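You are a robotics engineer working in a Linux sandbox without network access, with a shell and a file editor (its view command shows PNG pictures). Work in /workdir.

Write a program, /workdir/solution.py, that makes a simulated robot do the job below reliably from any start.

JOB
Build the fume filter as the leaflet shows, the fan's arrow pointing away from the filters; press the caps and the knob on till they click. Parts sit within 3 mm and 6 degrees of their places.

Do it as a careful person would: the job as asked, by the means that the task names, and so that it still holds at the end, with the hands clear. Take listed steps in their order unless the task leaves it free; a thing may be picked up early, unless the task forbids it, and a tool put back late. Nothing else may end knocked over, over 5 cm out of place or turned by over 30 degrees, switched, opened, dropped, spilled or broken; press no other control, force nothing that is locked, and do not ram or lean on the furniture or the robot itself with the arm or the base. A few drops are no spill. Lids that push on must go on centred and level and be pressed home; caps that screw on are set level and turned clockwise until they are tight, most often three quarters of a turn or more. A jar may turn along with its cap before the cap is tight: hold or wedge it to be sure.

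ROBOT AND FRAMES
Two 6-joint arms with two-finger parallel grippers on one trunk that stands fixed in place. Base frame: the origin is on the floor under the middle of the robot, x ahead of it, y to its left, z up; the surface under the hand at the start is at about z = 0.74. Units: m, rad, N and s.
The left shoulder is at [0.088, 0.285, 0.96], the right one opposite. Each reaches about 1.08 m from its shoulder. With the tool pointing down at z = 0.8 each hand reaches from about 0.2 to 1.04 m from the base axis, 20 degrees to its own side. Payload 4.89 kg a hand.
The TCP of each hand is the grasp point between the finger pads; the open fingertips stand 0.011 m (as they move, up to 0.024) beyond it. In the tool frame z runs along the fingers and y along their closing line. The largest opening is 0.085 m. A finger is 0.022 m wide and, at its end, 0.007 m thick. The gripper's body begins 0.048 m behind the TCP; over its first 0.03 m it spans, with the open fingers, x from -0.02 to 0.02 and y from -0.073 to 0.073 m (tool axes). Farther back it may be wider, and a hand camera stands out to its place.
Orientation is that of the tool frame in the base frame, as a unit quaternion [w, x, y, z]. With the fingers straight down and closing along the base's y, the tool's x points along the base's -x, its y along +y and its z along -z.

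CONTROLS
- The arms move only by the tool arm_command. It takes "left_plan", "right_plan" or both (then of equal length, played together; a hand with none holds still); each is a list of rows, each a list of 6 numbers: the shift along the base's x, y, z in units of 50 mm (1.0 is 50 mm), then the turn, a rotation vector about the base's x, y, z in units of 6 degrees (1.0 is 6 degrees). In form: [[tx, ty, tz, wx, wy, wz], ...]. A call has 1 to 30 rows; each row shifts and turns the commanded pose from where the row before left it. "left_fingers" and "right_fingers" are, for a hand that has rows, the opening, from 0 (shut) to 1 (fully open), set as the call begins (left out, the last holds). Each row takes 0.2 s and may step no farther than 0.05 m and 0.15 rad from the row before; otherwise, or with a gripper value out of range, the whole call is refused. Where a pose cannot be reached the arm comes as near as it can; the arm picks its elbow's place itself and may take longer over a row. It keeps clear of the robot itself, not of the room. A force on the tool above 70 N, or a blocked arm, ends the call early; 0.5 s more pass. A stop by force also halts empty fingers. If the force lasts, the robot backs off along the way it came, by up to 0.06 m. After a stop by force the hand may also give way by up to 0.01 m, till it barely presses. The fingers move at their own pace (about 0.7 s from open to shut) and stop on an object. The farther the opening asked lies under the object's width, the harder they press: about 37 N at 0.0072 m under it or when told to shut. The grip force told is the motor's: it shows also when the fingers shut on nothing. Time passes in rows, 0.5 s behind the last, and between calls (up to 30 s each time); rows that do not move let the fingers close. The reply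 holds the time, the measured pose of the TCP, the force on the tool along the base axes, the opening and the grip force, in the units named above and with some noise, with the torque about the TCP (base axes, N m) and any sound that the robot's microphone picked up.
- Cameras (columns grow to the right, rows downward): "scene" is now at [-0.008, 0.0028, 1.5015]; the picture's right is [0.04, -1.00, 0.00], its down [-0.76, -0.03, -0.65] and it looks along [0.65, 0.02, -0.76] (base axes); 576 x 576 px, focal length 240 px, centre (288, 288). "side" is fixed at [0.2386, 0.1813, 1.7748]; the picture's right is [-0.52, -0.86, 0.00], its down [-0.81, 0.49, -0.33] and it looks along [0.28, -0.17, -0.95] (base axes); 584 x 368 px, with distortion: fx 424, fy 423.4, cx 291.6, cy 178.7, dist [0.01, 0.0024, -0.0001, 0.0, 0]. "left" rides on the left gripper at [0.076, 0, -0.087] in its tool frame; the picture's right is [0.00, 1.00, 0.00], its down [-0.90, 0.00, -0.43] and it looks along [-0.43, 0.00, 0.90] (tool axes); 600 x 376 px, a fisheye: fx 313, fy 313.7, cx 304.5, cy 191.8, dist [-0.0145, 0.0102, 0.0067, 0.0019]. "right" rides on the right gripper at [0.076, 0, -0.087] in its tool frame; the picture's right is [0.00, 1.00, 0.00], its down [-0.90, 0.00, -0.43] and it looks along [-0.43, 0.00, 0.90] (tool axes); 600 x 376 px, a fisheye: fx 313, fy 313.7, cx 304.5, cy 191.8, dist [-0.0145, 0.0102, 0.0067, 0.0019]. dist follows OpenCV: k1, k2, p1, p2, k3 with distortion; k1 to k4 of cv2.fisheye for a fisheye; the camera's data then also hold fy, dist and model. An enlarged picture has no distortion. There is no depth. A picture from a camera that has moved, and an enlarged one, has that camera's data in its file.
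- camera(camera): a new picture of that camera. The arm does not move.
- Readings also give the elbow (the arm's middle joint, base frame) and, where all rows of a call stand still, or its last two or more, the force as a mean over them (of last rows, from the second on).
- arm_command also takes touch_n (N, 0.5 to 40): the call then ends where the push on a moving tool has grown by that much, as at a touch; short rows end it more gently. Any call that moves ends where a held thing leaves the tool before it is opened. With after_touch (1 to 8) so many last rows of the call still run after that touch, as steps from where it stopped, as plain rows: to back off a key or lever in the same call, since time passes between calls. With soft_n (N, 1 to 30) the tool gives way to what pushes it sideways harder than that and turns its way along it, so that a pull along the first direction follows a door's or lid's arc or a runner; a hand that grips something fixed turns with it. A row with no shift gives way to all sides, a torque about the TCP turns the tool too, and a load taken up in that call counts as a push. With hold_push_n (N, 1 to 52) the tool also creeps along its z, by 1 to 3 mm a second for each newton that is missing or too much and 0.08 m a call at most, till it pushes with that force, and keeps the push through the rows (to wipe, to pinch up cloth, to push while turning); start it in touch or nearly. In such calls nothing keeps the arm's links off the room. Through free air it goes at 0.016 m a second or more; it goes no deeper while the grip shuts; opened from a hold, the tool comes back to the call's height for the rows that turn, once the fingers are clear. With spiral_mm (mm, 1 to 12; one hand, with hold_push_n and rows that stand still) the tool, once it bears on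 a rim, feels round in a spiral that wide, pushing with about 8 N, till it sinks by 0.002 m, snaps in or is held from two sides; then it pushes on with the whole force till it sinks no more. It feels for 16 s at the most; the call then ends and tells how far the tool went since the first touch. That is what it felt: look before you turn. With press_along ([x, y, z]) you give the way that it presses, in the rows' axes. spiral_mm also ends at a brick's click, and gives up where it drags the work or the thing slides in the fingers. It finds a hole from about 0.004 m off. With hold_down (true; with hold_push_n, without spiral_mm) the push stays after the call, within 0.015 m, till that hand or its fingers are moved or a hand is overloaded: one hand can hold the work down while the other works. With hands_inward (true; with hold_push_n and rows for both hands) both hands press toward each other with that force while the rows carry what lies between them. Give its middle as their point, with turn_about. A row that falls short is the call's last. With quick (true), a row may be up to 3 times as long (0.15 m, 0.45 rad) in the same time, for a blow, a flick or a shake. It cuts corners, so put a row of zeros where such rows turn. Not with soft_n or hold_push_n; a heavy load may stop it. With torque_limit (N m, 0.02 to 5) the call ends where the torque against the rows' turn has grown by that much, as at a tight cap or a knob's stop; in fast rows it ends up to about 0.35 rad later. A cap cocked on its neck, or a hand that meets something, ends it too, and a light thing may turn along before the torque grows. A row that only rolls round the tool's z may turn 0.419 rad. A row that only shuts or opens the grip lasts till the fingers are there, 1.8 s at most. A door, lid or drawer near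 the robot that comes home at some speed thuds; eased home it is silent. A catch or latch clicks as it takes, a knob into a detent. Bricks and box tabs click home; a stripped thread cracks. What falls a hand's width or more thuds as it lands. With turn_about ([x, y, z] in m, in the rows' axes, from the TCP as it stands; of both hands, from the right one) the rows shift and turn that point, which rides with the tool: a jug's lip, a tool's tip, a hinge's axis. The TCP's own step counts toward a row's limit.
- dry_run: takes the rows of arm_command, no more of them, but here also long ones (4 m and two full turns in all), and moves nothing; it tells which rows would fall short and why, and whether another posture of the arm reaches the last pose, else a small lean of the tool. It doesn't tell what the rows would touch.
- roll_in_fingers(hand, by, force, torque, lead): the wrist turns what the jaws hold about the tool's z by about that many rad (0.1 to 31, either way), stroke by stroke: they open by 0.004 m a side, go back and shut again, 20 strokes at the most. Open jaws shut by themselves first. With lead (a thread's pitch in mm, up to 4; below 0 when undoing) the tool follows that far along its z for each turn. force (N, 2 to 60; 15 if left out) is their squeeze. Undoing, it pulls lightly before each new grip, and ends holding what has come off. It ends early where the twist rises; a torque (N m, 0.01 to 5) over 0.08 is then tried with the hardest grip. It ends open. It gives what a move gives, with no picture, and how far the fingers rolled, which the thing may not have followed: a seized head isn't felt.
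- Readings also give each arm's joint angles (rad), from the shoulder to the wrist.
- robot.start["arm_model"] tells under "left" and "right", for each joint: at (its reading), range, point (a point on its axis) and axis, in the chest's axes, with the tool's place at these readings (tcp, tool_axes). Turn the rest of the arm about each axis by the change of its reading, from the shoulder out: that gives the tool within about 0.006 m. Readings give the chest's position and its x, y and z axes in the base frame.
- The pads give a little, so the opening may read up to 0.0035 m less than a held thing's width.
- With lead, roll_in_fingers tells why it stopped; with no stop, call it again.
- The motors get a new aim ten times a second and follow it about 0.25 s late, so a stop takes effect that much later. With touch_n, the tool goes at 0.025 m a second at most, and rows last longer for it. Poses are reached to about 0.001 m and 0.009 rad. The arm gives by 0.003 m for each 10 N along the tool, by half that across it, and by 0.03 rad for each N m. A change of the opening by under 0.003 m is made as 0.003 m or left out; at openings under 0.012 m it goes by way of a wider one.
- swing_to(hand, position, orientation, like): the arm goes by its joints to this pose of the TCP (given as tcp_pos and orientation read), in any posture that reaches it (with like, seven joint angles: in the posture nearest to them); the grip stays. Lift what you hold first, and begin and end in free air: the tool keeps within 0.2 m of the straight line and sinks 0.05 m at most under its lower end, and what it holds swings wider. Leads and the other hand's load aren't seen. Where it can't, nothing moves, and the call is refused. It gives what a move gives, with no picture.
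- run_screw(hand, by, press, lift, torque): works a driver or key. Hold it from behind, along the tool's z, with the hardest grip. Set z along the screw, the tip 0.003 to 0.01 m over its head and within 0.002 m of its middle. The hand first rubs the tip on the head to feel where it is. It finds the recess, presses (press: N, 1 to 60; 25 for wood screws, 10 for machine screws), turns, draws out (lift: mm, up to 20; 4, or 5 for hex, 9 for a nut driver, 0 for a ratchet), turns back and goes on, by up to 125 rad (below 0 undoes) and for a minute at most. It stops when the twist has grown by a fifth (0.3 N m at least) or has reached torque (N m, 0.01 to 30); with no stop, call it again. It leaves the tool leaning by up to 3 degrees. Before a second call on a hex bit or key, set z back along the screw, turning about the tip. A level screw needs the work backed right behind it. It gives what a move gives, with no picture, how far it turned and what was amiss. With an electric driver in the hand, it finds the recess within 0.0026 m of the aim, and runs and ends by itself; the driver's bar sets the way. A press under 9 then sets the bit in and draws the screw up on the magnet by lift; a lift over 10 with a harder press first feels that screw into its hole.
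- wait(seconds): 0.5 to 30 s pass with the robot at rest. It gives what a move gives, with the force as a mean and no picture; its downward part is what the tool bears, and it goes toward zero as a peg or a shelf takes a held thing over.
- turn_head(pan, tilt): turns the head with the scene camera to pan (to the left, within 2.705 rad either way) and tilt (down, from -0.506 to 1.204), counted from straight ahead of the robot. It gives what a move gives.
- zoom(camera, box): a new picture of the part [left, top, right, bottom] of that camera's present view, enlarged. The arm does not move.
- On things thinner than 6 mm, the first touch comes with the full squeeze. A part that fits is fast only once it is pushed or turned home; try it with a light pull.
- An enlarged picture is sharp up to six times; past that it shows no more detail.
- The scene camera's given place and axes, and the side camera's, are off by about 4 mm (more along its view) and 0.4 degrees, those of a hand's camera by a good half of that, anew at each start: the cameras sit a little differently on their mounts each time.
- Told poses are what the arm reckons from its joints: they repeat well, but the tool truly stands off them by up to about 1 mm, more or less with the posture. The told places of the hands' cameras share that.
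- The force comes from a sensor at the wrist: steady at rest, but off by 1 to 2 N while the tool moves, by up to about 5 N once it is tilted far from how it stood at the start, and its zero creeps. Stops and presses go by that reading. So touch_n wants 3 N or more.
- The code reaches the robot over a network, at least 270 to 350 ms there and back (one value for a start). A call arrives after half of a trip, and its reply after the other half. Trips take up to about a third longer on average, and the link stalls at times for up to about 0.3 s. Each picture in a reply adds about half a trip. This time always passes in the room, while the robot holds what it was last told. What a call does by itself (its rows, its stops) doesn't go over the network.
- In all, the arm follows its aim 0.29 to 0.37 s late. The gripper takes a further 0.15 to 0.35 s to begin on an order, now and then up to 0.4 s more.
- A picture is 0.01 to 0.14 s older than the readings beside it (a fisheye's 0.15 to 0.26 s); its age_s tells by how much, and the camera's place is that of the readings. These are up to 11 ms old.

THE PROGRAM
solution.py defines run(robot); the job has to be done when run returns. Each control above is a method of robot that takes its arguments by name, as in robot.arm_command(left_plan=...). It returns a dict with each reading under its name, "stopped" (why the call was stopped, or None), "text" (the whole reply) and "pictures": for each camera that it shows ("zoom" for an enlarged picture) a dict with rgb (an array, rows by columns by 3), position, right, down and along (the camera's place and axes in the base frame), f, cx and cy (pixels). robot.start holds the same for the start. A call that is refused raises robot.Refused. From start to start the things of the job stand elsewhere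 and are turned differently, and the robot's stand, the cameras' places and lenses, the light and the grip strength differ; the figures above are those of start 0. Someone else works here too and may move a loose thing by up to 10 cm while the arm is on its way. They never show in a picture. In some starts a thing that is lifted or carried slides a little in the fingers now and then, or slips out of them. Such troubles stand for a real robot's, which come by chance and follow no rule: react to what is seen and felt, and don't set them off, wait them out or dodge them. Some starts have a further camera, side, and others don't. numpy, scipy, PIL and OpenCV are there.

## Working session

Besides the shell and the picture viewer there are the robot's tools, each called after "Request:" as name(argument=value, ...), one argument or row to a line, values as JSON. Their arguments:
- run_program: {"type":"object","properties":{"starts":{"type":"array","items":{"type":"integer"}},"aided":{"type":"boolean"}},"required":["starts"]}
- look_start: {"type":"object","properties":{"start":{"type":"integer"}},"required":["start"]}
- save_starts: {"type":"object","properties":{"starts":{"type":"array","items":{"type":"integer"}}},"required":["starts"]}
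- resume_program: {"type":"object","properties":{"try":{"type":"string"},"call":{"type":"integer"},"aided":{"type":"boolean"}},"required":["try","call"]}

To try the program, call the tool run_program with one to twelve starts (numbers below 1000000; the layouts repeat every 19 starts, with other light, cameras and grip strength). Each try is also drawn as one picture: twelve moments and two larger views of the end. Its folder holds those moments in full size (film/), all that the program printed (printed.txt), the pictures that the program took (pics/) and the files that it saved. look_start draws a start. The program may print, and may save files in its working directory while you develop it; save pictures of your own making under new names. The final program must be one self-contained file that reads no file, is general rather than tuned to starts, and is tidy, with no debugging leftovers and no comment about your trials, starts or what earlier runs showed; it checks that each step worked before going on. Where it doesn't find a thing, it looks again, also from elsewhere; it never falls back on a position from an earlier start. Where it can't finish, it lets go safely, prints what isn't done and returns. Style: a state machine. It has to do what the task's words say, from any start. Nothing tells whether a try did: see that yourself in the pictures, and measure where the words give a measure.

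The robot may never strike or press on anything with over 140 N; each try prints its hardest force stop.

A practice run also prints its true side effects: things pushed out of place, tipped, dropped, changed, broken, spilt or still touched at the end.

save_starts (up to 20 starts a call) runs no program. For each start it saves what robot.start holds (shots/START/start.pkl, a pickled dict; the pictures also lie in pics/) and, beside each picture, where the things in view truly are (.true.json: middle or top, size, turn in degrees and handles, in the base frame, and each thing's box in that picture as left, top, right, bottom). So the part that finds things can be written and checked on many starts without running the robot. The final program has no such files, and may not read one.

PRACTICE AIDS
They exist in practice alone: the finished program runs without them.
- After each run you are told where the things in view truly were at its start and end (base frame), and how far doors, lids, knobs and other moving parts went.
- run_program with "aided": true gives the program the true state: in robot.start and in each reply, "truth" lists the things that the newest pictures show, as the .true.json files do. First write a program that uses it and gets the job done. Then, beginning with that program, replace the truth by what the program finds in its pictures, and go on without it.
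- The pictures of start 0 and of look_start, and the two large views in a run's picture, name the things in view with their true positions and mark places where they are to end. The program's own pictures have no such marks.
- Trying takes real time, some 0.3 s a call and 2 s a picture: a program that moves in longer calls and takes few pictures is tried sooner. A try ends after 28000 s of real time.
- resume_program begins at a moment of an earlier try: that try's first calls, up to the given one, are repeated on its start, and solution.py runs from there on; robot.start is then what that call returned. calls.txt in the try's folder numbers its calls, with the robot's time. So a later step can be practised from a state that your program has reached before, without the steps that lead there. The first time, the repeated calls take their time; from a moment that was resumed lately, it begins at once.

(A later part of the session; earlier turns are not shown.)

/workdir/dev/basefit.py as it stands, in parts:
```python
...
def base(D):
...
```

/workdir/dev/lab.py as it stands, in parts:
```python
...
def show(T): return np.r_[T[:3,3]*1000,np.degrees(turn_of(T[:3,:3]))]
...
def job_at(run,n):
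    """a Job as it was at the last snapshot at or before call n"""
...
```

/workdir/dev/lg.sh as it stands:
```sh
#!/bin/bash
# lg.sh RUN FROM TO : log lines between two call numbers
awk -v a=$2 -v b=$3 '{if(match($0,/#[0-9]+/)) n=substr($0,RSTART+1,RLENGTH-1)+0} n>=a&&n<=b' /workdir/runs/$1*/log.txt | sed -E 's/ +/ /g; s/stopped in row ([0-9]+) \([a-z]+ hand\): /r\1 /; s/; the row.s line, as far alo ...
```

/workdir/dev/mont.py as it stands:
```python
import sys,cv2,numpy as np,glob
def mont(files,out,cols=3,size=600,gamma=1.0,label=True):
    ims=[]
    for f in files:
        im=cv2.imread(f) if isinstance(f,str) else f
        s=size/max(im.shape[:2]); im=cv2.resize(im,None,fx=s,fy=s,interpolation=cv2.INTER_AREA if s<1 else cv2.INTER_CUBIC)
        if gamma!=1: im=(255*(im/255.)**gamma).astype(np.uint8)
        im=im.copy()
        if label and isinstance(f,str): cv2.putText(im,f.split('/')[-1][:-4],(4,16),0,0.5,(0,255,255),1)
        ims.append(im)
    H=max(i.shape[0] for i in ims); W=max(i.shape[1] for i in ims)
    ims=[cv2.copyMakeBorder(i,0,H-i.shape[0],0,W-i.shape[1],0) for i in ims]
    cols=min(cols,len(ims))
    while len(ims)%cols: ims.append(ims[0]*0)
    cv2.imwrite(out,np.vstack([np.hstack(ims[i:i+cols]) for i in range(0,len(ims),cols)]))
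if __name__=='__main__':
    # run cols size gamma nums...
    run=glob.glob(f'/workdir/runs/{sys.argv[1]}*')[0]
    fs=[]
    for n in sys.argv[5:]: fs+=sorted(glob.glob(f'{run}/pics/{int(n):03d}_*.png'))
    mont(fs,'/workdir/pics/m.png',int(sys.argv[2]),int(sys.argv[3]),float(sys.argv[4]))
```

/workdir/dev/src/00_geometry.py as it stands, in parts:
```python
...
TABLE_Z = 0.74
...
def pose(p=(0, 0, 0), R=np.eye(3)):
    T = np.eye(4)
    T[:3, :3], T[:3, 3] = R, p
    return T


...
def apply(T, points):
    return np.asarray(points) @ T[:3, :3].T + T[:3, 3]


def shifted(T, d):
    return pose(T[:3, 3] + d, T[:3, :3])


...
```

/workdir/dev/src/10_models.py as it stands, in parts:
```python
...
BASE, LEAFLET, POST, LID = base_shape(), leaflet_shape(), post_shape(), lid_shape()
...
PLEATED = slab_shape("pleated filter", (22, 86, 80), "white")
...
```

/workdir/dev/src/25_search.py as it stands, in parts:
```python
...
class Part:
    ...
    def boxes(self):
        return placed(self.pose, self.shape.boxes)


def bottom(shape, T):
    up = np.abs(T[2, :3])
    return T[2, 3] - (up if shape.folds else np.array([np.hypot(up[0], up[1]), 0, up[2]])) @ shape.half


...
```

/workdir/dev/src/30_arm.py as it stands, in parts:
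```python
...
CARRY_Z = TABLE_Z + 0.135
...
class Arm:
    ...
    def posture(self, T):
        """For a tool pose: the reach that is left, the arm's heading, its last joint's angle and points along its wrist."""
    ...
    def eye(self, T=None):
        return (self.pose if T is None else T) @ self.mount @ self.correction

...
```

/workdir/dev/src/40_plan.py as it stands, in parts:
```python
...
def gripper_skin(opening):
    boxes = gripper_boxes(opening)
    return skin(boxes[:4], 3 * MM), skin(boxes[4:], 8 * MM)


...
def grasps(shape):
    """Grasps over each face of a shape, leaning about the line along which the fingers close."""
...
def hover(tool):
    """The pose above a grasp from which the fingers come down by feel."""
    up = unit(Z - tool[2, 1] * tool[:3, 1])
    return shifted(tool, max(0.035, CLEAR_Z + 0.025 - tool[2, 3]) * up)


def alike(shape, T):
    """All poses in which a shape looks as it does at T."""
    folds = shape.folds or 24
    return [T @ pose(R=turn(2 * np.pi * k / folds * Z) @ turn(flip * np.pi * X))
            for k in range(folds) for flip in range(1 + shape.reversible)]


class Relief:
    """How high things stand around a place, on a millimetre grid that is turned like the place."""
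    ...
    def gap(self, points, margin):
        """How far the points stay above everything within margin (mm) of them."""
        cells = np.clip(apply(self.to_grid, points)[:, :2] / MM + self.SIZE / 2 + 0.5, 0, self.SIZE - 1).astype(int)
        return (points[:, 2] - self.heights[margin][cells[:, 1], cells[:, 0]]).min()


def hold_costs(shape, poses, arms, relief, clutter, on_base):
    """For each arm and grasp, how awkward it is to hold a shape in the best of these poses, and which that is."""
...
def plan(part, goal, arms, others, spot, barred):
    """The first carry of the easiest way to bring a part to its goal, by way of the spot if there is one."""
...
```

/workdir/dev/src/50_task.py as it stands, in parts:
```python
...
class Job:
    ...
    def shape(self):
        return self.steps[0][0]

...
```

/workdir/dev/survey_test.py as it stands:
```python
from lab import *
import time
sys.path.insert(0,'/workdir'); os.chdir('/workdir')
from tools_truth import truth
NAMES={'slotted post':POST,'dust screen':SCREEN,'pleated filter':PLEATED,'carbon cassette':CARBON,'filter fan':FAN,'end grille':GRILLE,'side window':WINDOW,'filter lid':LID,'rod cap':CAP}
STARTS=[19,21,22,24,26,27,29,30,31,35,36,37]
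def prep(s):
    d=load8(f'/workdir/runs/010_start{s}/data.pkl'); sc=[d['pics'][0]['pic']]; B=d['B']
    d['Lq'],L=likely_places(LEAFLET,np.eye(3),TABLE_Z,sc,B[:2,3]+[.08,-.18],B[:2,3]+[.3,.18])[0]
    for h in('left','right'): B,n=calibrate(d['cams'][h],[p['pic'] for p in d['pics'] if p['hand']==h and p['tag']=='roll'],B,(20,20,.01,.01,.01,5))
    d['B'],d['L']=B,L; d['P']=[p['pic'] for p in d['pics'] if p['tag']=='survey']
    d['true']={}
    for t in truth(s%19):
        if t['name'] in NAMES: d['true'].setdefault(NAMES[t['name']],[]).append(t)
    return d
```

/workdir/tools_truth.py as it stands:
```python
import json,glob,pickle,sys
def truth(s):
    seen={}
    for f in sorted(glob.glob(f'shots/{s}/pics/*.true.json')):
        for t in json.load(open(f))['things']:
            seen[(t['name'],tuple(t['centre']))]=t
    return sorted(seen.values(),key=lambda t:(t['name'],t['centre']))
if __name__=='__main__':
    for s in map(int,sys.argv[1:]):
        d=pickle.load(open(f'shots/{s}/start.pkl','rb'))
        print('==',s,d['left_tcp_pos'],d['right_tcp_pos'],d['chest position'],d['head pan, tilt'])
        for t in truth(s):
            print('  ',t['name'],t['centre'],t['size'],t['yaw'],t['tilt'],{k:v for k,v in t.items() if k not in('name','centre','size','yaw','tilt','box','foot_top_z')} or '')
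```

```bash
cd /workdir && cat dev/plan_test.py; cat > dev/t1.py <<'E'
from lab import *
job=job_at('014_start60',37)
print(show(job.base), [show(job.base@T)[:3] for s,T in job.steps[:4]])
for s,T in job.steps[:4]:
    seat=job.base@T
    for part in [p for p in job.loose if p.shape is POST][:1]:
        m=plan(part,seat,job.arms,job.boxes(part),None,[])
        print(m.cost)
    last,_=hold_costs(POST,alike(POST,seat),job.arms,Relief(seat,job.boxes()),np.zeros((0,3)),True)
    print(last.min(1))
print([ (show(B)[:3],h) for B,h in job.leaflet][:2])
E
dev/py dev/t1.py
```

```text
from lab import *
import time
sys.path.insert(0,'/workdir'); os.chdir('/workdir')
from tools_truth import truth
from survey_test import NAMES
NAMES={k:next(s for s in (POST,SCREEN,PLEATED,CARBON,FAN,GRILLE,WINDOW,LID,CAP) if s.name==v.name) for k,v in NAMES.items()}
class R: pass
for s in map(int,sys.argv[1:]):
    t0=time.time()
    r=R(); r.start=pickle.load(open(f'shots/{s}/start.pkl','rb')); arms=[Arm(r,'left'),Arm(r,'right')]
    loose=[]
    for t in truth(s):
        Rz=turn(np.radians(t['yaw'])*Z)
        if t['name']=='filter base': B=pose(np.r_[t['centre'][:2],TABLE_Z]+Rz@[0,.022,0],Rz)
        elif t['name'] in NAMES: loose.append(Part(NAMES[t['name']],pose(t['centre'],Rz@(turn(np.pi/2*Y) if t['tilt']>80 else np.eye(3))),1,np.zeros((0,3))))
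    for a in arms: a.middle=B[1,3]
    L=pose(B[:3,3]+[.15,0,0]); built=[]; out=[]
    cap=next((p for p in loose if p.shape is CAP),None)
    cp=cap.pose if cap else pose(B[:3,3]+[-.1,.3,.016])
    order=list(dict.fromkeys(sh for sh,_ in STEPS))
    for shape,at in sorted(STEPS,key=lambda st:(order.index(st[0]),-(B@st[1])[0,3] if st[0] is not CARBON else 0)):
        cands=[p for p in loose if p.shape is shape] or [Part(shape,cp.copy()@pose(R=upended({'u':-Z,'s':X}[os.environ['O']]) if 'O' in os.environ else np.eye(3)),1,np.zeros((0,3)))]
        txt=''
        for hop in range(5):
            fixed=placed(B,BASE.boxes)+placed(L,LEAFLET.boxes)+[b for sh,a in built for b in placed(B@a,sh.boxes)]
            oth=lambda p: fixed+[b for q in loose if q is not p for b in q.boxes]
            m=min((plan(p,B@at,arms,oth(p),None,[]) for p in cands),key=lambda m:m.cost)
            if m.cost>4.5: m=min((plan(p,B@at,arms,oth(p),B[:3,3]+[-.19,0,0],[]) for p in cands[:1]+[m.part]),key=lambda m:m.cost)
            tl=lambda T:int(round(np.degrees(np.arccos(min(1,-(T@m.grasp.tool)[2,2])))))
            txt+=f'{m.arm.name[0]}{tl(m.start) or ""}'+('' if m.cost<4 else f'({m.cost:.0f})')+('' if m.final else '>')
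            if m.final or not np.isfinite(m.cost): break
            m.part.pose=m.goal; cands=[m.part]
        out.append(shape.name.split()[-1][:3]+':'+txt); built.append((shape,at))
        if m.part in loose: loose.remove(m.part)
    print(s,round(time.time()-t0),' '.join(out),flush=True)
[826.93  42.56 740.    -0.03   0.03 -82.26] [array([889.98, -49.8 , 792.96]), array([863.05, 148.38, 792.98]), array([790.89, -63.27, 793.03]), array([763.96, 134.91, 793.05])]
inf
[inf inf]
4.698969730397073
[2.69 3.44]
2.211837520663825
[2.71 2.21]
2.8326699886702307
[2.21 2.71]
[(array([1121.62,   70.52,  755.  ]), array([0.15, 0.22, 0.01])), (array([1121.62,   70.52,  785.  ]), array([0.14, 0.22, 0.01]))]
```

```bash
cd /workdir && cat > dev/t1.py <<'E'
from lab import *
job=job_at('014_start60',37)
seat=job.base@job.steps[0][1]
relief=Relief(seat,job.boxes())
for i,T in enumerate(alike(POST,seat)[:1]):
  for k,grasp in enumerate(grasps(POST)):
    tool=T@grasp.tool
    if tool[2,2]>-0.66 or abs(tool[2,1])>.4: continue
    fingers, body = (apply(tool, points) for points in gripper_skin(grasp.release))
    high = shifted(tool, (CARRY_Z + 0.005 - bottom(POST, T)) * Z)
    arm=job.arms[1]
    _,_,roll,housing=arm.posture(tool)
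    print(tool[:3,2].round(2),tool[:3,0].round(1),'gaps',round(relief.gap(fingers,0)*1e3),round(relief.gap(body,3)*1e3),'left',round(arm.posture(tool)[0]*1e3),round(arm.posture(high)[0]*1e3),'roll',round(roll,1),'hous',round(relief.gap(housing,45)*1e3))
E
dev/py dev/t1.py | awk '$0 ~ /left/' | head -50
```

```text
[-0.  0. -1.] [ 1.   0.1 -0. ] gaps -18 -64 left 9 -19 roll 3.0 hous 231
[ 0.17  0.02 -0.98] [1.  0.1 0.2] gaps -15 -34 left 53 26 roll 3.0 hous 212
[-0.17 -0.02 -0.98] [ 1.   0.1 -0.2] gaps -18 -67 left -37 -66 roll 3.0 hous 246
[ 0.34  0.05 -0.94] [0.9 0.1 0.3] gaps -12 -1 left 94 70 roll 3.0 hous 201
[-0.34 -0.05 -0.94] [ 0.9  0.1 -0.3] gaps -18 -71 left -85 -113 roll 3.0 hous 150
[ 0.46  0.06 -0.88] [0.9 0.1 0.5] gaps -10 29 left 123 103 roll 3.0 hous 175
[-0.47 -0.06 -0.88] [ 0.9  0.1 -0.5] gaps -19 -77 left -123 -150 roll 3.0 hous 149
[ 0.58  0.08 -0.81] [0.8 0.1 0.6] gaps -8 16 left 147 132 roll 3.0 hous 200
[-0.58 -0.08 -0.81] [ 0.8  0.1 -0.6] gaps -26 -83 left -159 -185 roll 3.0 hous 112
[ 0.7   0.1  -0.71] [0.7 0.1 0.7] gaps -6 5 left 167 159 roll 3.0 hous 162
[-0.7  -0.1  -0.71] [ 0.7  0.1 -0.7] gaps -30 -92 left -198 -221 roll 3.1 hous 98
[-0.7  -0.1  -0.71] [ 0.7  0.1 -0.7] gaps -61 -118 left -199 -219 roll 3.1 hous 72
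[ 0.7   0.1  -0.71] [0.7 0.1 0.7] gaps -29 -16 left 169 166 roll 3.0 hous 135
[-0.  0. -1.] [-1.  -0.1  0. ] gaps -18 -64 left 9 -19 roll -0.1 hous 231
[-0.17 -0.02 -0.98] [-1.  -0.1  0.2] gaps -18 -67 left -37 -66 roll -0.1 hous 246
[ 0.17  0.02 -0.98] [-1.  -0.1 -0.2] gaps -15 -34 left 53 26 roll -0.1 hous 212
[-0.34 -0.05 -0.94] [-0.9 -0.1  0.3] gaps -18 -71 left -85 -113 roll -0.1 hous 150
[ 0.34  0.05 -0.94] [-0.9 -0.1 -0.3] gaps -12 -1 left 94 70 roll -0.1 hous 201
[-0.47 -0.06 -0.88] [-0.9 -0.1  0.5] gaps -19 -77 left -123 -150 roll -0.1 hous 149
[ 0.46  0.06 -0.88] [-0.9 -0.1 -0.5] gaps -10 26 left 123 103 roll -0.1 hous 175
[-0.58 -0.08 -0.81] [-0.8 -0.1  0.6] gaps -26 -83 left -159 -185 roll -0.1 hous 112
[ 0.58  0.08 -0.81] [-0.8 -0.1 -0.6] gaps -8 16 left 147 132 roll -0.1 hous 200
[-0.7  -0.1  -0.71] [-0.7 -0.1  0.7] gaps -30 -92 left -198 -221 roll -0.1 hous 98
[ 0.7   0.1  -0.71] [-0.7 -0.1 -0.7] gaps -6 6 left 167 159 roll -0.1 hous 162
[-0.7  -0.1  -0.71] [-0.7 -0.1  0.7] gaps -61 -118 left -199 -219 roll -0.1 hous 72
[ 0.7   0.1  -0.71] [-0.7 -0.1 -0.7] gaps -29 -15 left 169 166 roll -0.1 hous 135
[-0.  0. -1.] [-0.1  1.   0. ] gaps -18 -9 left 9 -19 roll -1.7 hous 231
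[-0.02  0.17 -0.98] [-0.1  1.   0.2] gaps -15 6 left 21 -7 roll -1.7 hous 227
[ 0.02 -0.17 -0.98] [-0.1  1.  -0.2] gaps -18 -17 left -4 -33 roll -1.8 hous 232
[-0.05  0.34 -0.94] [-0.1  0.9  0.3] gaps -11 24 left 32 5 roll -1.6 hous 234
[ 0.05 -0.34 -0.94] [-0.1  0.9 -0.3] gaps -15 -38 left -19 -46 roll -1.8 hous 227
[-0.06  0.47 -0.88] [-0.1  0.9  0.5] gaps -9 31 left 39 14 roll -1.6 hous 221
[ 0.06 -0.47 -0.88] [-0.1  0.9 -0.5] gaps -14 -70 left -31 -57 roll -1.9 hous 219
[-0.08  0.58 -0.81] [-0.1  0.8  0.6] gaps -7 39 left 45 22 roll -1.5 hous 206
[ 0.08 -0.58 -0.81] [-0.1  0.8 -0.6] gaps -22 -106 left -44 -68 roll -1.9 hous 207
[-0.1   0.7  -0.71] [-0.1  0.7  0.7] gaps -4 17 left 50 30 roll -1.5 hous 184
[ 0.09 -0.7  -0.71] [-0.1  0.7 -0.7] gaps -27 -134 left -59 -80 roll -2.0 hous 192
[-0.1   0.7  -0.71] [-0.1  0.7  0.7] gaps -14 -9 left 52 36 roll -1.5 hous 158
[ 0.09 -0.7  -0.71] [-0.1  0.7 -0.7] gaps -58 -160 left -59 -76 roll -2.0 hous 165
[-0.  0. -1.] [ 0.1 -1.  -0. ] gaps -18 -10 left 9 -19 roll 1.4 hous 231
[ 0.02 -0.17 -0.98] [ 0.1 -1.   0.2] gaps -18 -50 left -4 -33 roll 1.4 hous 232
[-0.02  0.17 -0.98] [ 0.1 -1.  -0.2] gaps -15 24 left 21 -7 roll 1.5 hous 227
[ 0.05 -0.34 -0.94] [ 0.1 -0.9  0.3] gaps -15 -62 left -19 -46 roll 1.3 hous 227
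[-0.05  0.34 -0.94] [ 0.1 -0.9 -0.3] gaps -11 26 left 32 5 roll 1.5 hous 234
[ 0.06 -0.47 -0.88] [ 0.1 -0.9  0.5] gaps -14 -70 left -31 -57 roll 1.3 hous 219
[-0.06  0.47 -0.88] [ 0.1 -0.9 -0.5] gaps -9 29 left 39 14 roll 1.6 hous 221
[ 0.08 -0.58 -0.81] [ 0.1 -0.8  0.6] gaps -22 -106 left -44 -68 roll 1.2 hous 207
[-0.08  0.58 -0.81] [ 0.1 -0.8 -0.6] gaps -7 11 left 45 22 roll 1.6 hous 206
[ 0.09 -0.7  -0.71] [ 0.1 -0.7  0.7] gaps -27 -134 left -59 -80 roll 1.1 hous 192
[-0.1   0.7  -0.71] [ 0.1 -0.7 -0.7] gaps -4 -10 left 50 30 roll 1.7 hous 184
```

```bash
cd /workdir && cat > dev/t1.py <<'E'
from lab import *
job=job_at('014_start60',37)
seat=job.base@job.steps[0][1]
relief=Relief(seat,job.boxes())
h=relief.heights[0]
cv2.imwrite('pics/m.png',np.clip((h-.74)*1500,0,255).astype(np.uint8))
for p in job.loose: print(p.shape.name,show(p.pose).round())
E
dev/py dev/t1.py
```

```text
fan [710. 358. 789.   0.   0.  90.]
carbon cassette [845. 258. 789.   0.  -0.  90.]
carbon cassette [710. 428. 789.   0.  -0.  90.]
dust screen [710. 288. 789.  -0.   0.  90.]
lid [ 682. -265.  763.   -0.    0.   94.]
end grille [710. 227. 790.  -0.   0.  90.]
end grille [845. 423. 790.  -0.   0.  90.]
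post [ 793. -287.  790.    0.    0.    9.]
post [ 789. -228.  790.   -0.   -0.    2.]
post [ 785. -168.  790.    0.    0.   -5.]
post [ 797. -347.  790.    0.   -0.   16.]
pleated filter [845. 343. 789.   0.  -0.  90.]
side window [ 850. -254.  790.   -0.   -0.    4.]
side window [ 900. -250.  790.    0.    0.    4.]
cap [834. 453. 756.  -0.  -0.   0.]
cap [655. 175. 747.   0.  -0.   0.]
cap [768. 319. 756.  -0.   0.  -0.]
cap [723. 317. 756.   0.   0.  -0.]
knob [607. 308. 758.  -0.  -0.   0.]
```

View /workdir/pics/m.png

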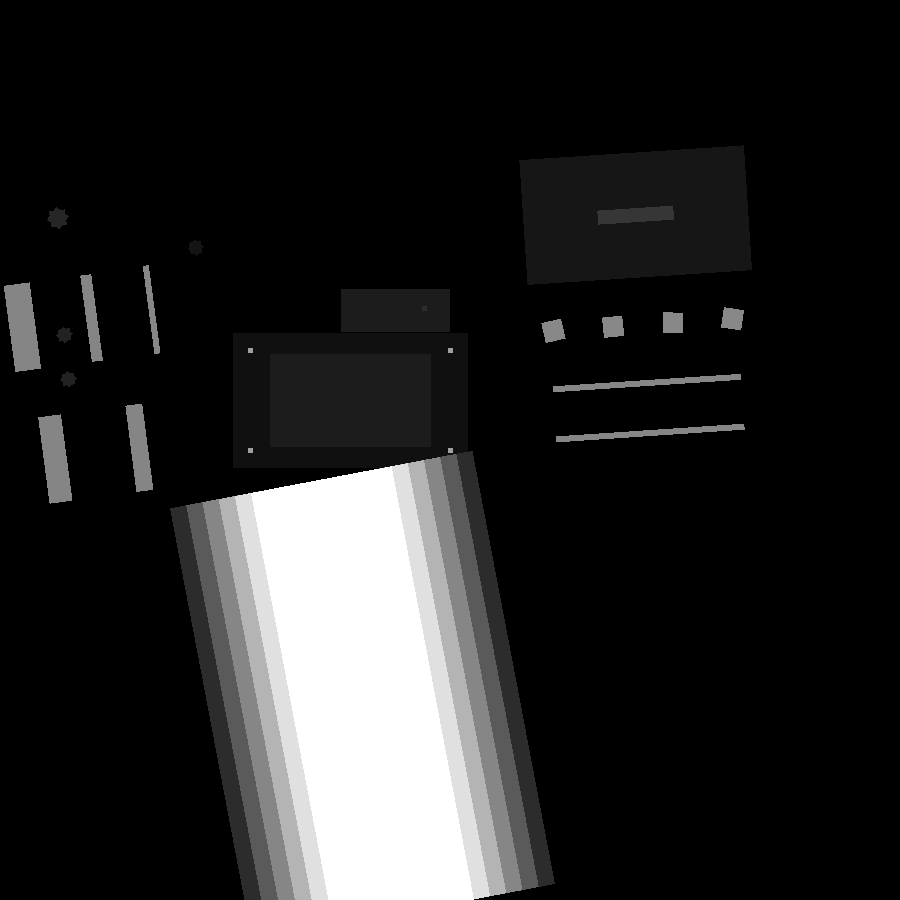

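```bash
cd /workdir && grep -a stock runs/014_start64/log.txt | head -5 | cut -c1-1200; cat dev/zm.py; grep -n zoom runs/014_start64/calls.txt | cut -d: -f1 | tr '\n' ' '; python3 dev/zm.py 014_start64 3 420 1 16 18 20 183 185 187
```

```text
   stock [834. -21. 740.] new: fan 0.80 [709, 309, 789, 0, 0, 87] | carbon cassette 0.76 [713, 379, 789, 0, 0, 87] | carbon cassette 0.72 [839, 203, 789, 0, 0, 87] | dust screen 0.80 [706, 239, 789, 0, 0, 87] | lid 0.83 [693, -305, 763, 0, 0, 85] | end grille 0.75 [847, 367, 790, 0, 0, 87] | end grille 0.70 [703, 179, 790, 0, 0, 87] | post 0.71 [810, -224, 790, 0, 0, 76] | post 0.68 [805, -284, 790, 0, 0, -6] | post 0.68 [800, -344, 790, 0, 0, 0] | post 0.63 [795, -403, 790, 0, 0, 8] | pleated filter 0.64 [970, 348, 751, -127, 0, -127] | side window 0.63 [911, -323, 790, 0, 0, 175] | side window 0.58 [861, -319, 790, 0, 0, 175] | cap 0.74 [620, 339, 756, 0, 0, 0] | cap 0.73 [826, 326, 756, 0, 0, 0] | cap 0.66 [606, 192, 756, 0, 0, 0] | knob 0.68 [791, 144, 758, 0, 0, 0] gone: []
   stock [ 970.  348.  751.] new:  gone: []
   stock [ 814.  287.  740.] new: cap 0.49 [712, 345, 756, 0, 0, 0] gone: []
   stock [ 814. -333.  740.] new:  gone: []
   stock [784. -23. 740.] new:  gone: []
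"""zm.py RUN cols size gamma calls... : montage of the zoom pictures taken in these calls (or the next zoom after)"""
import sys,glob,os
sys.path.insert(0,'/workdir/dev')
from mont import *
d=glob.glob(f'/workdir/runs/{sys.argv[1]}*')[0]
zs=sorted(glob.glob(d+'/pics/*_zoom.png'),key=lambda f:int(os.path.basename(f).split('_')[0]))
calls=[int(l.split()[0]) for l in open(d+'/calls.txt') if l.split()[-1]=='zoom']
ims=[]
for a in sys.argv[5:]:
    if a[0]=='f': fs=sorted(glob.glob(f'{d}/fit{int(a[1:]):04d}_*')); ims+=fs; continue
    n,f=next((n,f) for n,f in zip(calls,zs) if n>=int(a)); im=cv2.imread(f); cv2.putText(im,str(n),(4,30),0,1,(0,0,255),2); ims.append(im)
mont(ims,'/workdir/pics/m.png',int(sys.argv[2]),int(sys.argv[3]),float(sys.argv[4]))
4 7 9 11 13 15 17 19 21 24 26 28 30 32 34 36 38 40 47 48 50 51 67 69 76 77 79 80 95 97 105 106 108 109 128 130 138 139 141 142 158 161 168 169 171 172 181 183 185 187 189 191 193 196 198 200 203 205 207 209 211 213 215 217 219 222 224 226 229 231 233 235 237 239 241 243 245 248 250 252 255 257 259 261 263 265 267 269 271 274 276 278 281 283 285 
```

View /workdir/pics/m.png

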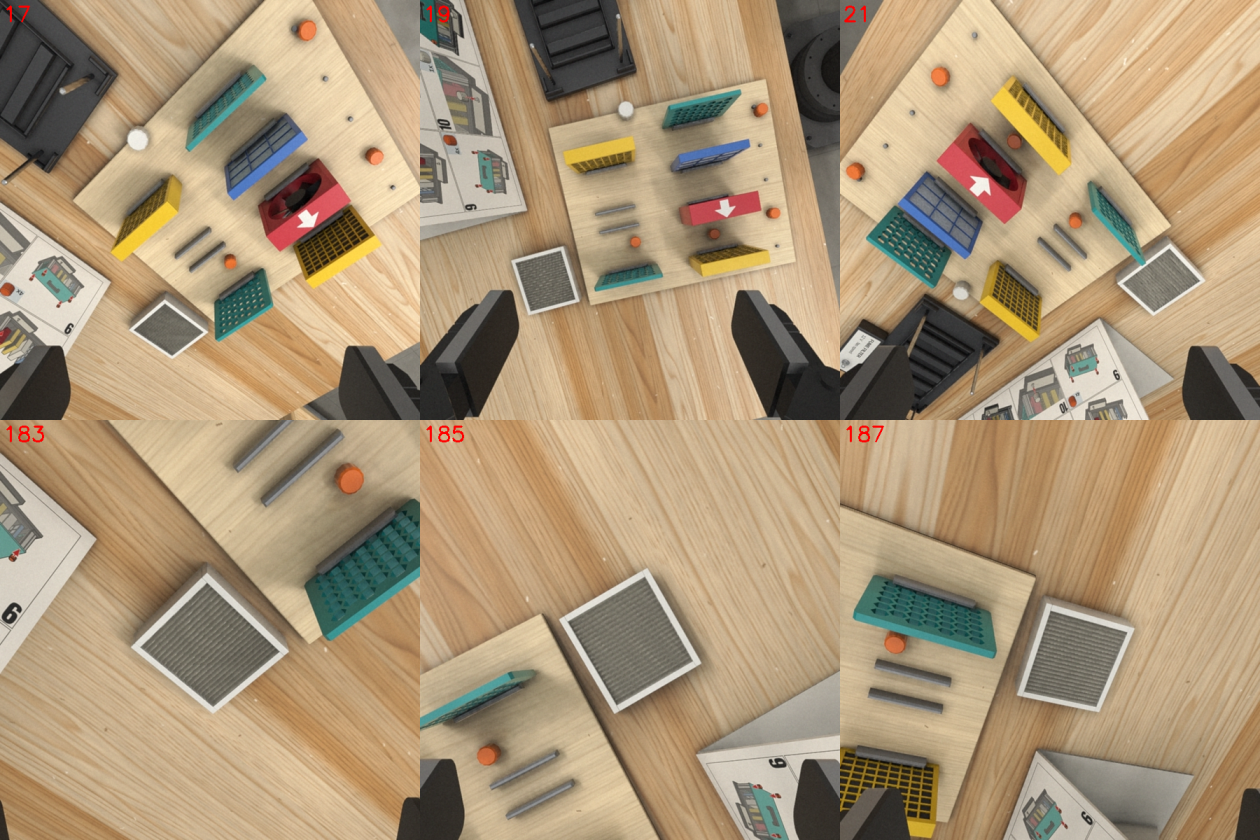

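```bash
cd /workdir && cat > dev/why.py <<'E'
from lab import *
def why(job,shape,T,others,floor=TABLE_Z,on_base=False,only=None):
    relief=Relief(T,others,floor)
    for i,A in enumerate(alike(shape,T)[:1]):
      for k,grasp in enumerate(grasps(shape)):
        tool=A@grasp.tool
        if tool[2,2]>-0.66 or abs(tool[2,1])>.4: continue
        fingers, body = (apply(tool, points) for points in gripper_skin(grasp.release if on_base else grasp.opening))
        high = shifted(tool, (CARRY_Z + 0.005 - bottom(shape, A)) * Z)
        arm=job.arms[int(T[1,3]<job.base[1,3])]
        _,_,roll,housing=arm.posture(tool)
        if abs(roll)<2.9: print(k,'z',tool[:3,2].round(2),'y',tool[:3,1].round(1),'w',round(grasp.width*1e3),'gaps',round(relief.gap(fingers,0)*1e3),round(relief.gap(body,3)*1e3),'left',round(arm.posture(tool)[0]*1e3),round(arm.posture(high if on_base else hover(tool))[0]*1e3),'roll',round(roll,1),'hous',round(relief.gap(housing,45)*1e3),round(1e3*arm.side*(housing[-1,1]-arm.middle)))
E
cat > dev/t1.py <<'E'
from why import *
job=job_at('014_start64',181)
p=[p for p in job.loose if p.shape is PLEATED][0]
why(job,PLEATED,p.pose,job.boxes(p))
for r in (60,63,75,64,74,62,67,73):
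    job=job_at(f'014_start{r}',100); B,h=job.leaflet[0] if job.leaflet else (np.eye(4),0); print(r,show(B@pose([-.16,0,0])).round(),show(job.base).round())
E
dev/py dev/t1.py | awk 'NR%3==1 || NR>30'
```

```text
0 z [ 0. -0. -1.] y [ 1.  0. -0.] w 80 gaps 5 -44 left 14 0 roll -1.6 hous 167 564
3 z [-0.    0.17 -0.98] y [ 1.  0. -0.] w 80 gaps 5 42 left 9 -4 roll -1.6 hous 165 526
6 z [ 0.   -0.17 -0.98] y [ 1.  0. -0.] w 80 gaps 5 -45 left 16 3 roll -1.7 hous 167 602
9 z [-0.    0.34 -0.94] y [ 1.  0. -0.] w 80 gaps 5 38 left 3 -8 roll -1.5 hous 157 489
12 z [ 0.   -0.34 -0.94] y [ 1.  0. -0.] w 80 gaps 5 -44 left 17 5 roll -1.7 hous 161 638
15 z [-0.    0.47 -0.88] y [ 1.  0. -0.] w 80 gaps 4 35 left -3 -13 roll -1.5 hous 146 459
18 z [ 0.   -0.47 -0.88] y [ 1.  0. -0.] w 80 gaps 4 -42 left 16 5 roll -1.8 hous 153 666
21 z [-0.    0.59 -0.81] y [ 1.  0. -0.] w 80 gaps 4 27 left -10 -18 roll -1.4 hous 132 432
24 z [ 0.   -0.59 -0.81] y [ 1.  0. -0.] w 80 gaps 4 -39 left 14 4 roll -1.8 hous 231 692
27 z [-0.    0.71 -0.71] y [ 1.  0. -0.] w 80 gaps 4 5 left -19 -24 roll -1.4 hous 113 403
30 z [ 0.   -0.71 -0.71] y [ 1.  0. -0.] w 80 gaps 4 -35 left 9 2 roll -1.9 hous 215 718
31 z [ 0.   -0.71 -0.71] y [ 1.  0. -0.] w 80 gaps 4 -57 left 11 4 roll -1.9 hous 213 703
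32 z [ 0.   -0.71 -0.71] y [ 1.  0. -0.] w 80 gaps 4 2 left 6 -1 roll -2.0 hous 217 734
76 z [-0.    0.71 -0.71] y [ 1.  0. -0.] w 80 gaps 2 -59 left -28 -33 roll -1.3 hous 97 376
86 z [ 0.   -0.71 -0.71] y [ 1.  0. -0.] w 80 gaps 2 0 left 4 -3 roll -2.0 hous 215 743
88 z [ 0. -0. -1.] y [-1. -0.  0.] w 80 gaps 5 -44 left 14 0 roll 1.5 hous 167 564
89 z [ 0. -0. -1.] y [-1. -0.  0.] w 80 gaps 5 -44 left 15 2 roll 1.5 hous 167 580
90 z [ 0. -0. -1.] y [-1. -0.  0.] w 80 gaps 5 44 left 12 -1 roll 1.5 hous 167 548
91 z [ 0.   -0.17 -0.98] y [-1. -0.  0.] w 80 gaps 5 -45 left 16 3 roll 1.5 hous 167 602
92 z [ 0.   -0.17 -0.98] y [-1. -0.  0.] w 80 gaps 5 -33 left 17 4 roll 1.4 hous 167 617
93 z [ 0.   -0.17 -0.98] y [-1. -0.  0.] w 80 gaps 5 42 left 15 2 roll 1.5 hous 167 586
94 z [-0.    0.17 -0.98] y [-1. -0.  0.] w 80 gaps 5 42 left 9 -4 roll 1.6 hous 165 526
95 z [-0.    0.17 -0.98] y [-1. -0.  0.] w 80 gaps 5 -42 left 11 -1 roll 1.5 hous 165 542
96 z [-0.    0.17 -0.98] y [-1. -0.  0.] w 80 gaps 5 42 left 7 -6 roll 1.6 hous 165 510
97 z [ 0.   -0.34 -0.94] y [-1. -0.  0.] w 80 gaps 5 -44 left 17 5 roll 1.4 hous 161 638
98 z [ 0.   -0.34 -0.94] y [-1. -0.  0.] w 80 gaps 5 -29 left 17 4 roll 1.4 hous 162 653
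99 z [ 0.   -0.34 -0.94] y [-1. -0.  0.] w 80 gaps 5 -42 left 17 5 roll 1.4 hous 161 622
100 z [-0.    0.34 -0.94] y [-1. -0.  0.] w 80 gaps 5 25 left 3 -8 roll 1.6 hous 157 489
101 z [-0.    0.34 -0.94] y [-1. -0.  0.] w 80 gaps 5 -39 left 6 -5 roll 1.6 hous 156 505
102 z [-0.    0.34 -0.94] y [-1. -0.  0.] w 80 gaps 5 25 left -1 -12 roll 1.6 hous 157 472
103 z [ 0.   -0.47 -0.88] y [-1. -0.  0.] w 80 gaps 4 -42 left 16 5 roll 1.4 hous 153 666
104 z [ 0.   -0.47 -0.88] y [-1. -0.  0.] w 80 gaps 4 -35 left 15 4 roll 1.3 hous 154 681
105 z [ 0.   -0.47 -0.88] y [-1. -0.  0.] w 80 gaps 4 -53 left 17 6 roll 1.4 hous 152 650
106 z [-0.    0.47 -0.88] y [-1. -0.  0.] w 80 gaps 4 9 left -3 -13 roll 1.6 hous 146 459
107 z [-0.    0.47 -0.88] y [-1. -0.  0.] w 80 gaps 4 -35 left 0 -9 roll 1.6 hous 145 476
108 z [-0.    0.47 -0.88] y [-1. -0.  0.] w 80 gaps 4 9 left -7 -17 roll 1.7 hous 147 443
109 z [ 0.   -0.59 -0.81] y [-1. -0.  0.] w 80 gaps 4 -39 left 14 4 roll 1.3 hous 231 692
110 z [ 0.   -0.59 -0.81] y [-1. -0.  0.] w 80 gaps 4 31 left 12 2 roll 1.3 hous 232 707
111 z [ 0.   -0.59 -0.81] y [-1. -0.  0.] w 80 gaps 4 -52 left 15 6 roll 1.3 hous 140 676
112 z [-0.    0.59 -0.81] y [-1. -0.  0.] w 80 gaps 4 -8 left -10 -18 roll 1.7 hous 132 432
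113 z [-0.    0.59 -0.81] y [-1. -0.  0.] w 80 gaps 4 -8 left -6 -13 roll 1.7 hous 131 448
114 z [-0.    0.59 -0.81] y [-1. -0.  0.] w 80 gaps 4 -8 left -15 -23 roll 1.7 hous 133 415
115 z [ 0.   -0.71 -0.71] y [-1. -0.  0.] w 80 gaps 4 -35 left 9 2 roll 1.2 hous 215 718
116 z [ 0.   -0.71 -0.71] y [-1. -0.  0.] w 80 gaps 4 26 left 6 -1 roll 1.2 hous 217 734
117 z [ 0.   -0.71 -0.71] y [-1. -0.  0.] w 80 gaps 4 -57 left 11 4 roll 1.2 hous 213 703
118 z [-0.    0.71 -0.71] y [-1. -0.  0.] w 80 gaps 4 -28 left -19 -24 roll 1.8 hous 113 403
119 z [-0.    0.71 -0.71] y [-1. -0.  0.] w 80 gaps 4 -28 left -14 -19 roll 1.7 hous 112 420
120 z [-0.    0.71 -0.71] y [-1. -0.  0.] w 80 gaps 4 -28 left -24 -30 roll 1.8 hous 98 386
163 z [-0.    0.71 -0.71] y [-1. -0.  0.] w 80 gaps 2 -59 left -28 -33 roll 1.8 hous 97 376
175 z [ 0.   -0.71 -0.71] y [-1. -0.  0.] w 80 gaps 2 23 left 4 -3 roll 1.2 hous 215 743
60 [1113.  -89.  755.    0.    0.   87.] [827.  43. 740.  -0.   0. -82.]
63 [971. -91. 755.   0.   0.   1.] [ 846. -134.  740.   -0.   -0.  -94.]
75 [989.   6. 755.   0.   0.   7.] [812. 100. 740.   0.   0. -88.]
64 [979.  18. 755.   0.   0.   0.] [834. -21. 740.   0.   0. -88.]
74 [944. -31. 755.   0.   0.   6.] [737.  67. 740.   0.   0. -21.]
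62 [951.  -5. 755.   0.   0.  13.] [ 756.  -24.  739.   -0.   -0. -171.]
67 [889.   4. 755.   0.   0.  -5.] [703.  46. 740.   0.   0. -89.]
73 [891.  -6. 755.   0.   0.  -1.] [697.  34. 740.   0.   0.   7.]
```

```bash
cd /workdir && dev/lg.sh 014_start62 528 560 170; grep -ac "^recover" runs/01[234]*/log.txt; grep -a "^recover" runs/01[234]*/log.txt | cut -c1-170
```

```text
 fit#528 assembly s=2 q=0.78 [-0.06 -0.2 0.03 -0. 0.01 0.08]
 fit#528 cap s=0.6 q=0.72 [ 0.29 -0.02 0.02 -0.04 0.07 -0.02]
 fit#528 cap s=1 q=0.74 [ 0.13 0.08 -4.59 -0.2 0.28 -0.39]
choose [17 cap] #528 1274s cpu 109 
approach [17 cap] #528 1274s cpu 110 left cost 0.0 final True tilt 0 at [647. 200. 756. -0. -0. 164.]
 #529 1279s l 13r fingers=1.0 [ 646.7 200.3 905.2] F [-0.1 0.5 1. ] o 84.8 
 fit#530 cap s=4 q=0.71 [ 0.11 -0. -0.21 -0.03 0.23 -0.51]
 merit=0.84
 #531 1283s l 7r fingers=0.32 [ 647.8 200.2 869.9] F [-0.5 0.6 1.1] o 27.2 
 #532 1285s l 7r [ 646.5 199.8 870.1] F [-0.8 0.7 0.9] o 27.2 
 settled 1 [-0.58 -0.46 0.1 ] [-0.21 0.15 0.12]
 #533 1291s l 25r touch_n=5 [ 646.9 199.9 784.5] F [-0.8 0.4 1.7] o 27.2 r24 TOUCH 
 #534 1292s l 2r [ 647. 199.9 785.4] F [-0.5 0.3 1.2] o 27.2 
 #535 1294s l 3r [ 646.4 199.7 825.7] F [-0.2 0.7 0.1] o 27.2 
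choose [17 cap] #535 1294s cpu 110 
approach [17 cap] #535 1294s cpu 111 left cost 0.2 final True tilt 10 at [647. 200. 756. 0. -0. -1.]
 #536 1298s l 10r fingers=1.0 [ 672.3 200. 905.5] F [-0.3 0.5 1.2] o 85.3 
 fit#537 cap s=4 q=0.75 [ 0.18 0.26 -0.21 -0.14 -0.37 -0.01]
 merit=0.89
 #538 1302s l 7r fingers=0.32 [ 650.8 201. 869.8] F [-0.5 0.4 0.6] o 27.2 
 #539 1304s l 7r [ 650.1 200.7 869.5] F [-0.2 0.3 0.8] o 27.2 
 settled 1 [ 0.01 0.24 -0.5 ] [-0.1 0.44 -0.03]
 #540 1310s l 25r touch_n=5 [ 650.4 200.6 785.7] F [-0.3 1.2 2.5] o 27.2 r24 TOUCH 
 #541 1311s l 2r [ 649.8 200.5 787.2] F [-0.4 0.3 1.5] o 27.2 
 #542 1313s l 3r [ 649.7 200.6 827.1] F [-0.3 0.6 -0.2] o 27.2 
choose [17 cap] #542 1313s cpu 111 
approach [17 cap] #542 1313s cpu 113 left cost 0.2 final True tilt 10 at [647. 201. 756. 0. -0. -1.]
 #543 1318s l 10r fingers=1.0 [ 622.1 201.2 905.1] F [-0.7 1.6 -0.2] o 85.3 
 fit#544 cap s=4 q=0.75 [-0.29 -0.45 -0.05 0.16 0.33 0.42]
 merit=0.88
 #545 1322s l 7r fingers=0.32 [ 644. 200.2 869.5] F [-0.4 0.6 1.2] o 27.2 
 settled 0 [-0.13 0.09 -0.5 ] [ 0.17 -0.44 0.02]
 #546 1327s l 25r touch_n=5 [ 644.3 200.2 786. ] F [ 0.6 1.3 1.5] o 27.2 r24 TOUCH 
 #547 1329s l 2r [ 644. 200.3 787.3] F [ 0.1 0.9 0.7] o 27.2 
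 #548 1330s l 3r [ 644.2 200.2 827.5] F [-0.4 1. -0.5] o 27.2 
choose [17 cap] #548 1330s cpu 113 
 #549 1337s l 17r [ 349.6 400.9 1169.8] F [-0.6 0.6 0.5] o 27.2 
approach [17 cap] #549 1337s cpu 115 right cost 0.8 final True tilt 0 at [647. 200. 756. 0. -0. 44.]
 #550 1342s r 23r fingers=1.0 [ 646.6 199.9 905.3] F [ 0.1 -0.8 1.3] o 85.3 
 fit#551 cap s=4 q=0.71 [-1.18 0.95 -0.21 -0.3 0.12 -0.52]
 merit=0.84
 #552 1346s r 7r fingers=0.32 [ 646.5 201.7 869.7] F [ 0.1 -0.4 1.3] o 27.6 
 #553 1348s r 7r [ 645.3 201.1 870.3] F [-0.8 0.2 0.8] o 27.6 
 settled 1 [-0.49 0.08 0.3 ] [-0.08 -0.4 0.01]
 #554 1354s r 25r touch_n=5 [ 645.3 201.4 784.4] F [-0.2 -1.1 2.7] o 27.6 r24 TOUCH 
 #555 1355s r 2r [ 645.2 201.3 785.4] F [ 0.1 -0.7 1.8] o 27.6 
 #556 1357s r 3r [ 645.2 201.3 825.9] F [ 0. -0.6 1.1] o 27.6 
choose [17 cap] #556 1357s cpu 115 
approach [17 cap] #556 1357s cpu 117 right cost 1.2 final True tilt 10 at [646. 201. 756. 0. 0. -31.]
 #557 1364s r 18r fingers=1.0 [ 667.9 187.7 905. ] F [-0.1 -0.6 0.9] o 84.8 
 fit#558 cap s=4 q=0.73 [-0.4 0.16 -0.23 -0.48 -0.2 -0.04]
 merit=0.86
 #559 1367s r 7r fingers=0.32 [ 647.2 199.1 870.3] F [-0.1 0.1 1.4] o 27.2 
 #560 1370s r 7r [ 648.4 200. 869.5] F [ 0.4 -1. 1.4] o 27.2 
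 settled 1 [ 0.59 0.29 -0.5 ] [ 0.04 -0. -0.2 ]
runs/012_start0/log.txt:0
runs/012_start41/log.txt:2
runs/012_start42/log.txt:0
runs/012_start47/log.txt:0
runs/013_start41/log.txt:2
runs/013_start42/log.txt:1
runs/013_start47/log.txt:0
runs/014_start60/log.txt:0
runs/014_start62/log.txt:1
runs/014_start63/log.txt:0
runs/014_start64/log.txt:0
runs/014_start67/log.txt:1
runs/014_start73/log.txt:0
runs/014_start74/log.txt:0
runs/014_start75/log.txt:0
runs/012_start41/log.txt:recover [2 post] #99 293s cpu 77 
runs/012_start41/log.txt:recover [7 carbon cassette] #259 660s cpu 114 
runs/013_start41/log.txt:recover [7 carbon cassette] #229 554s cpu 63 height 37.3 at [ 710.  427.  829. -127.  128.    0.]
runs/013_start41/log.txt:recover [12 side window] #396 926s cpu 76 height 36.7 at [ 900. -251.  829.   -0.   -0. -176.]
runs/013_start42/log.txt:recover [3 post] #125 320s cpu 58 height 123.6 at [683. 125. 916.  -0.   0.  94.]
runs/014_start62/log.txt:recover [15 cap] #463 1114s cpu 94 height 34.5 at [738. 251. 882.  -0.  -0.  -1.]
runs/014_start67/log.txt:recover [2 post] #101 262s cpu 56 height 36.9 at [ 690. -188.  830.   -0.    0.   82.]
```

```bash
cd /workdir && python3 dev/zm.py 014_start62 4 320 1 f530 f537 f544 f550 f551 f557 f558 f565 f571 f572 f578 f579 2>&1 | tail -1; ls runs/014_start62/fit05[3-9]*
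```

```text
runs/014_start62/fit0530_cap4.jpg
runs/014_start62/fit0537_cap4.jpg
runs/014_start62/fit0544_cap4.jpg
runs/014_start62/fit0551_cap4.jpg
runs/014_start62/fit0558_cap4.jpg
runs/014_start62/fit0565_cap4.jpg
runs/014_start62/fit0571_cap4.jpg
runs/014_start62/fit0578_cap4.jpg
runs/014_start62/fit0584_cap4.jpg
runs/014_start62/fit0590_cap4.jpg
runs/014_start62/fit0596_cap4.jpg
```

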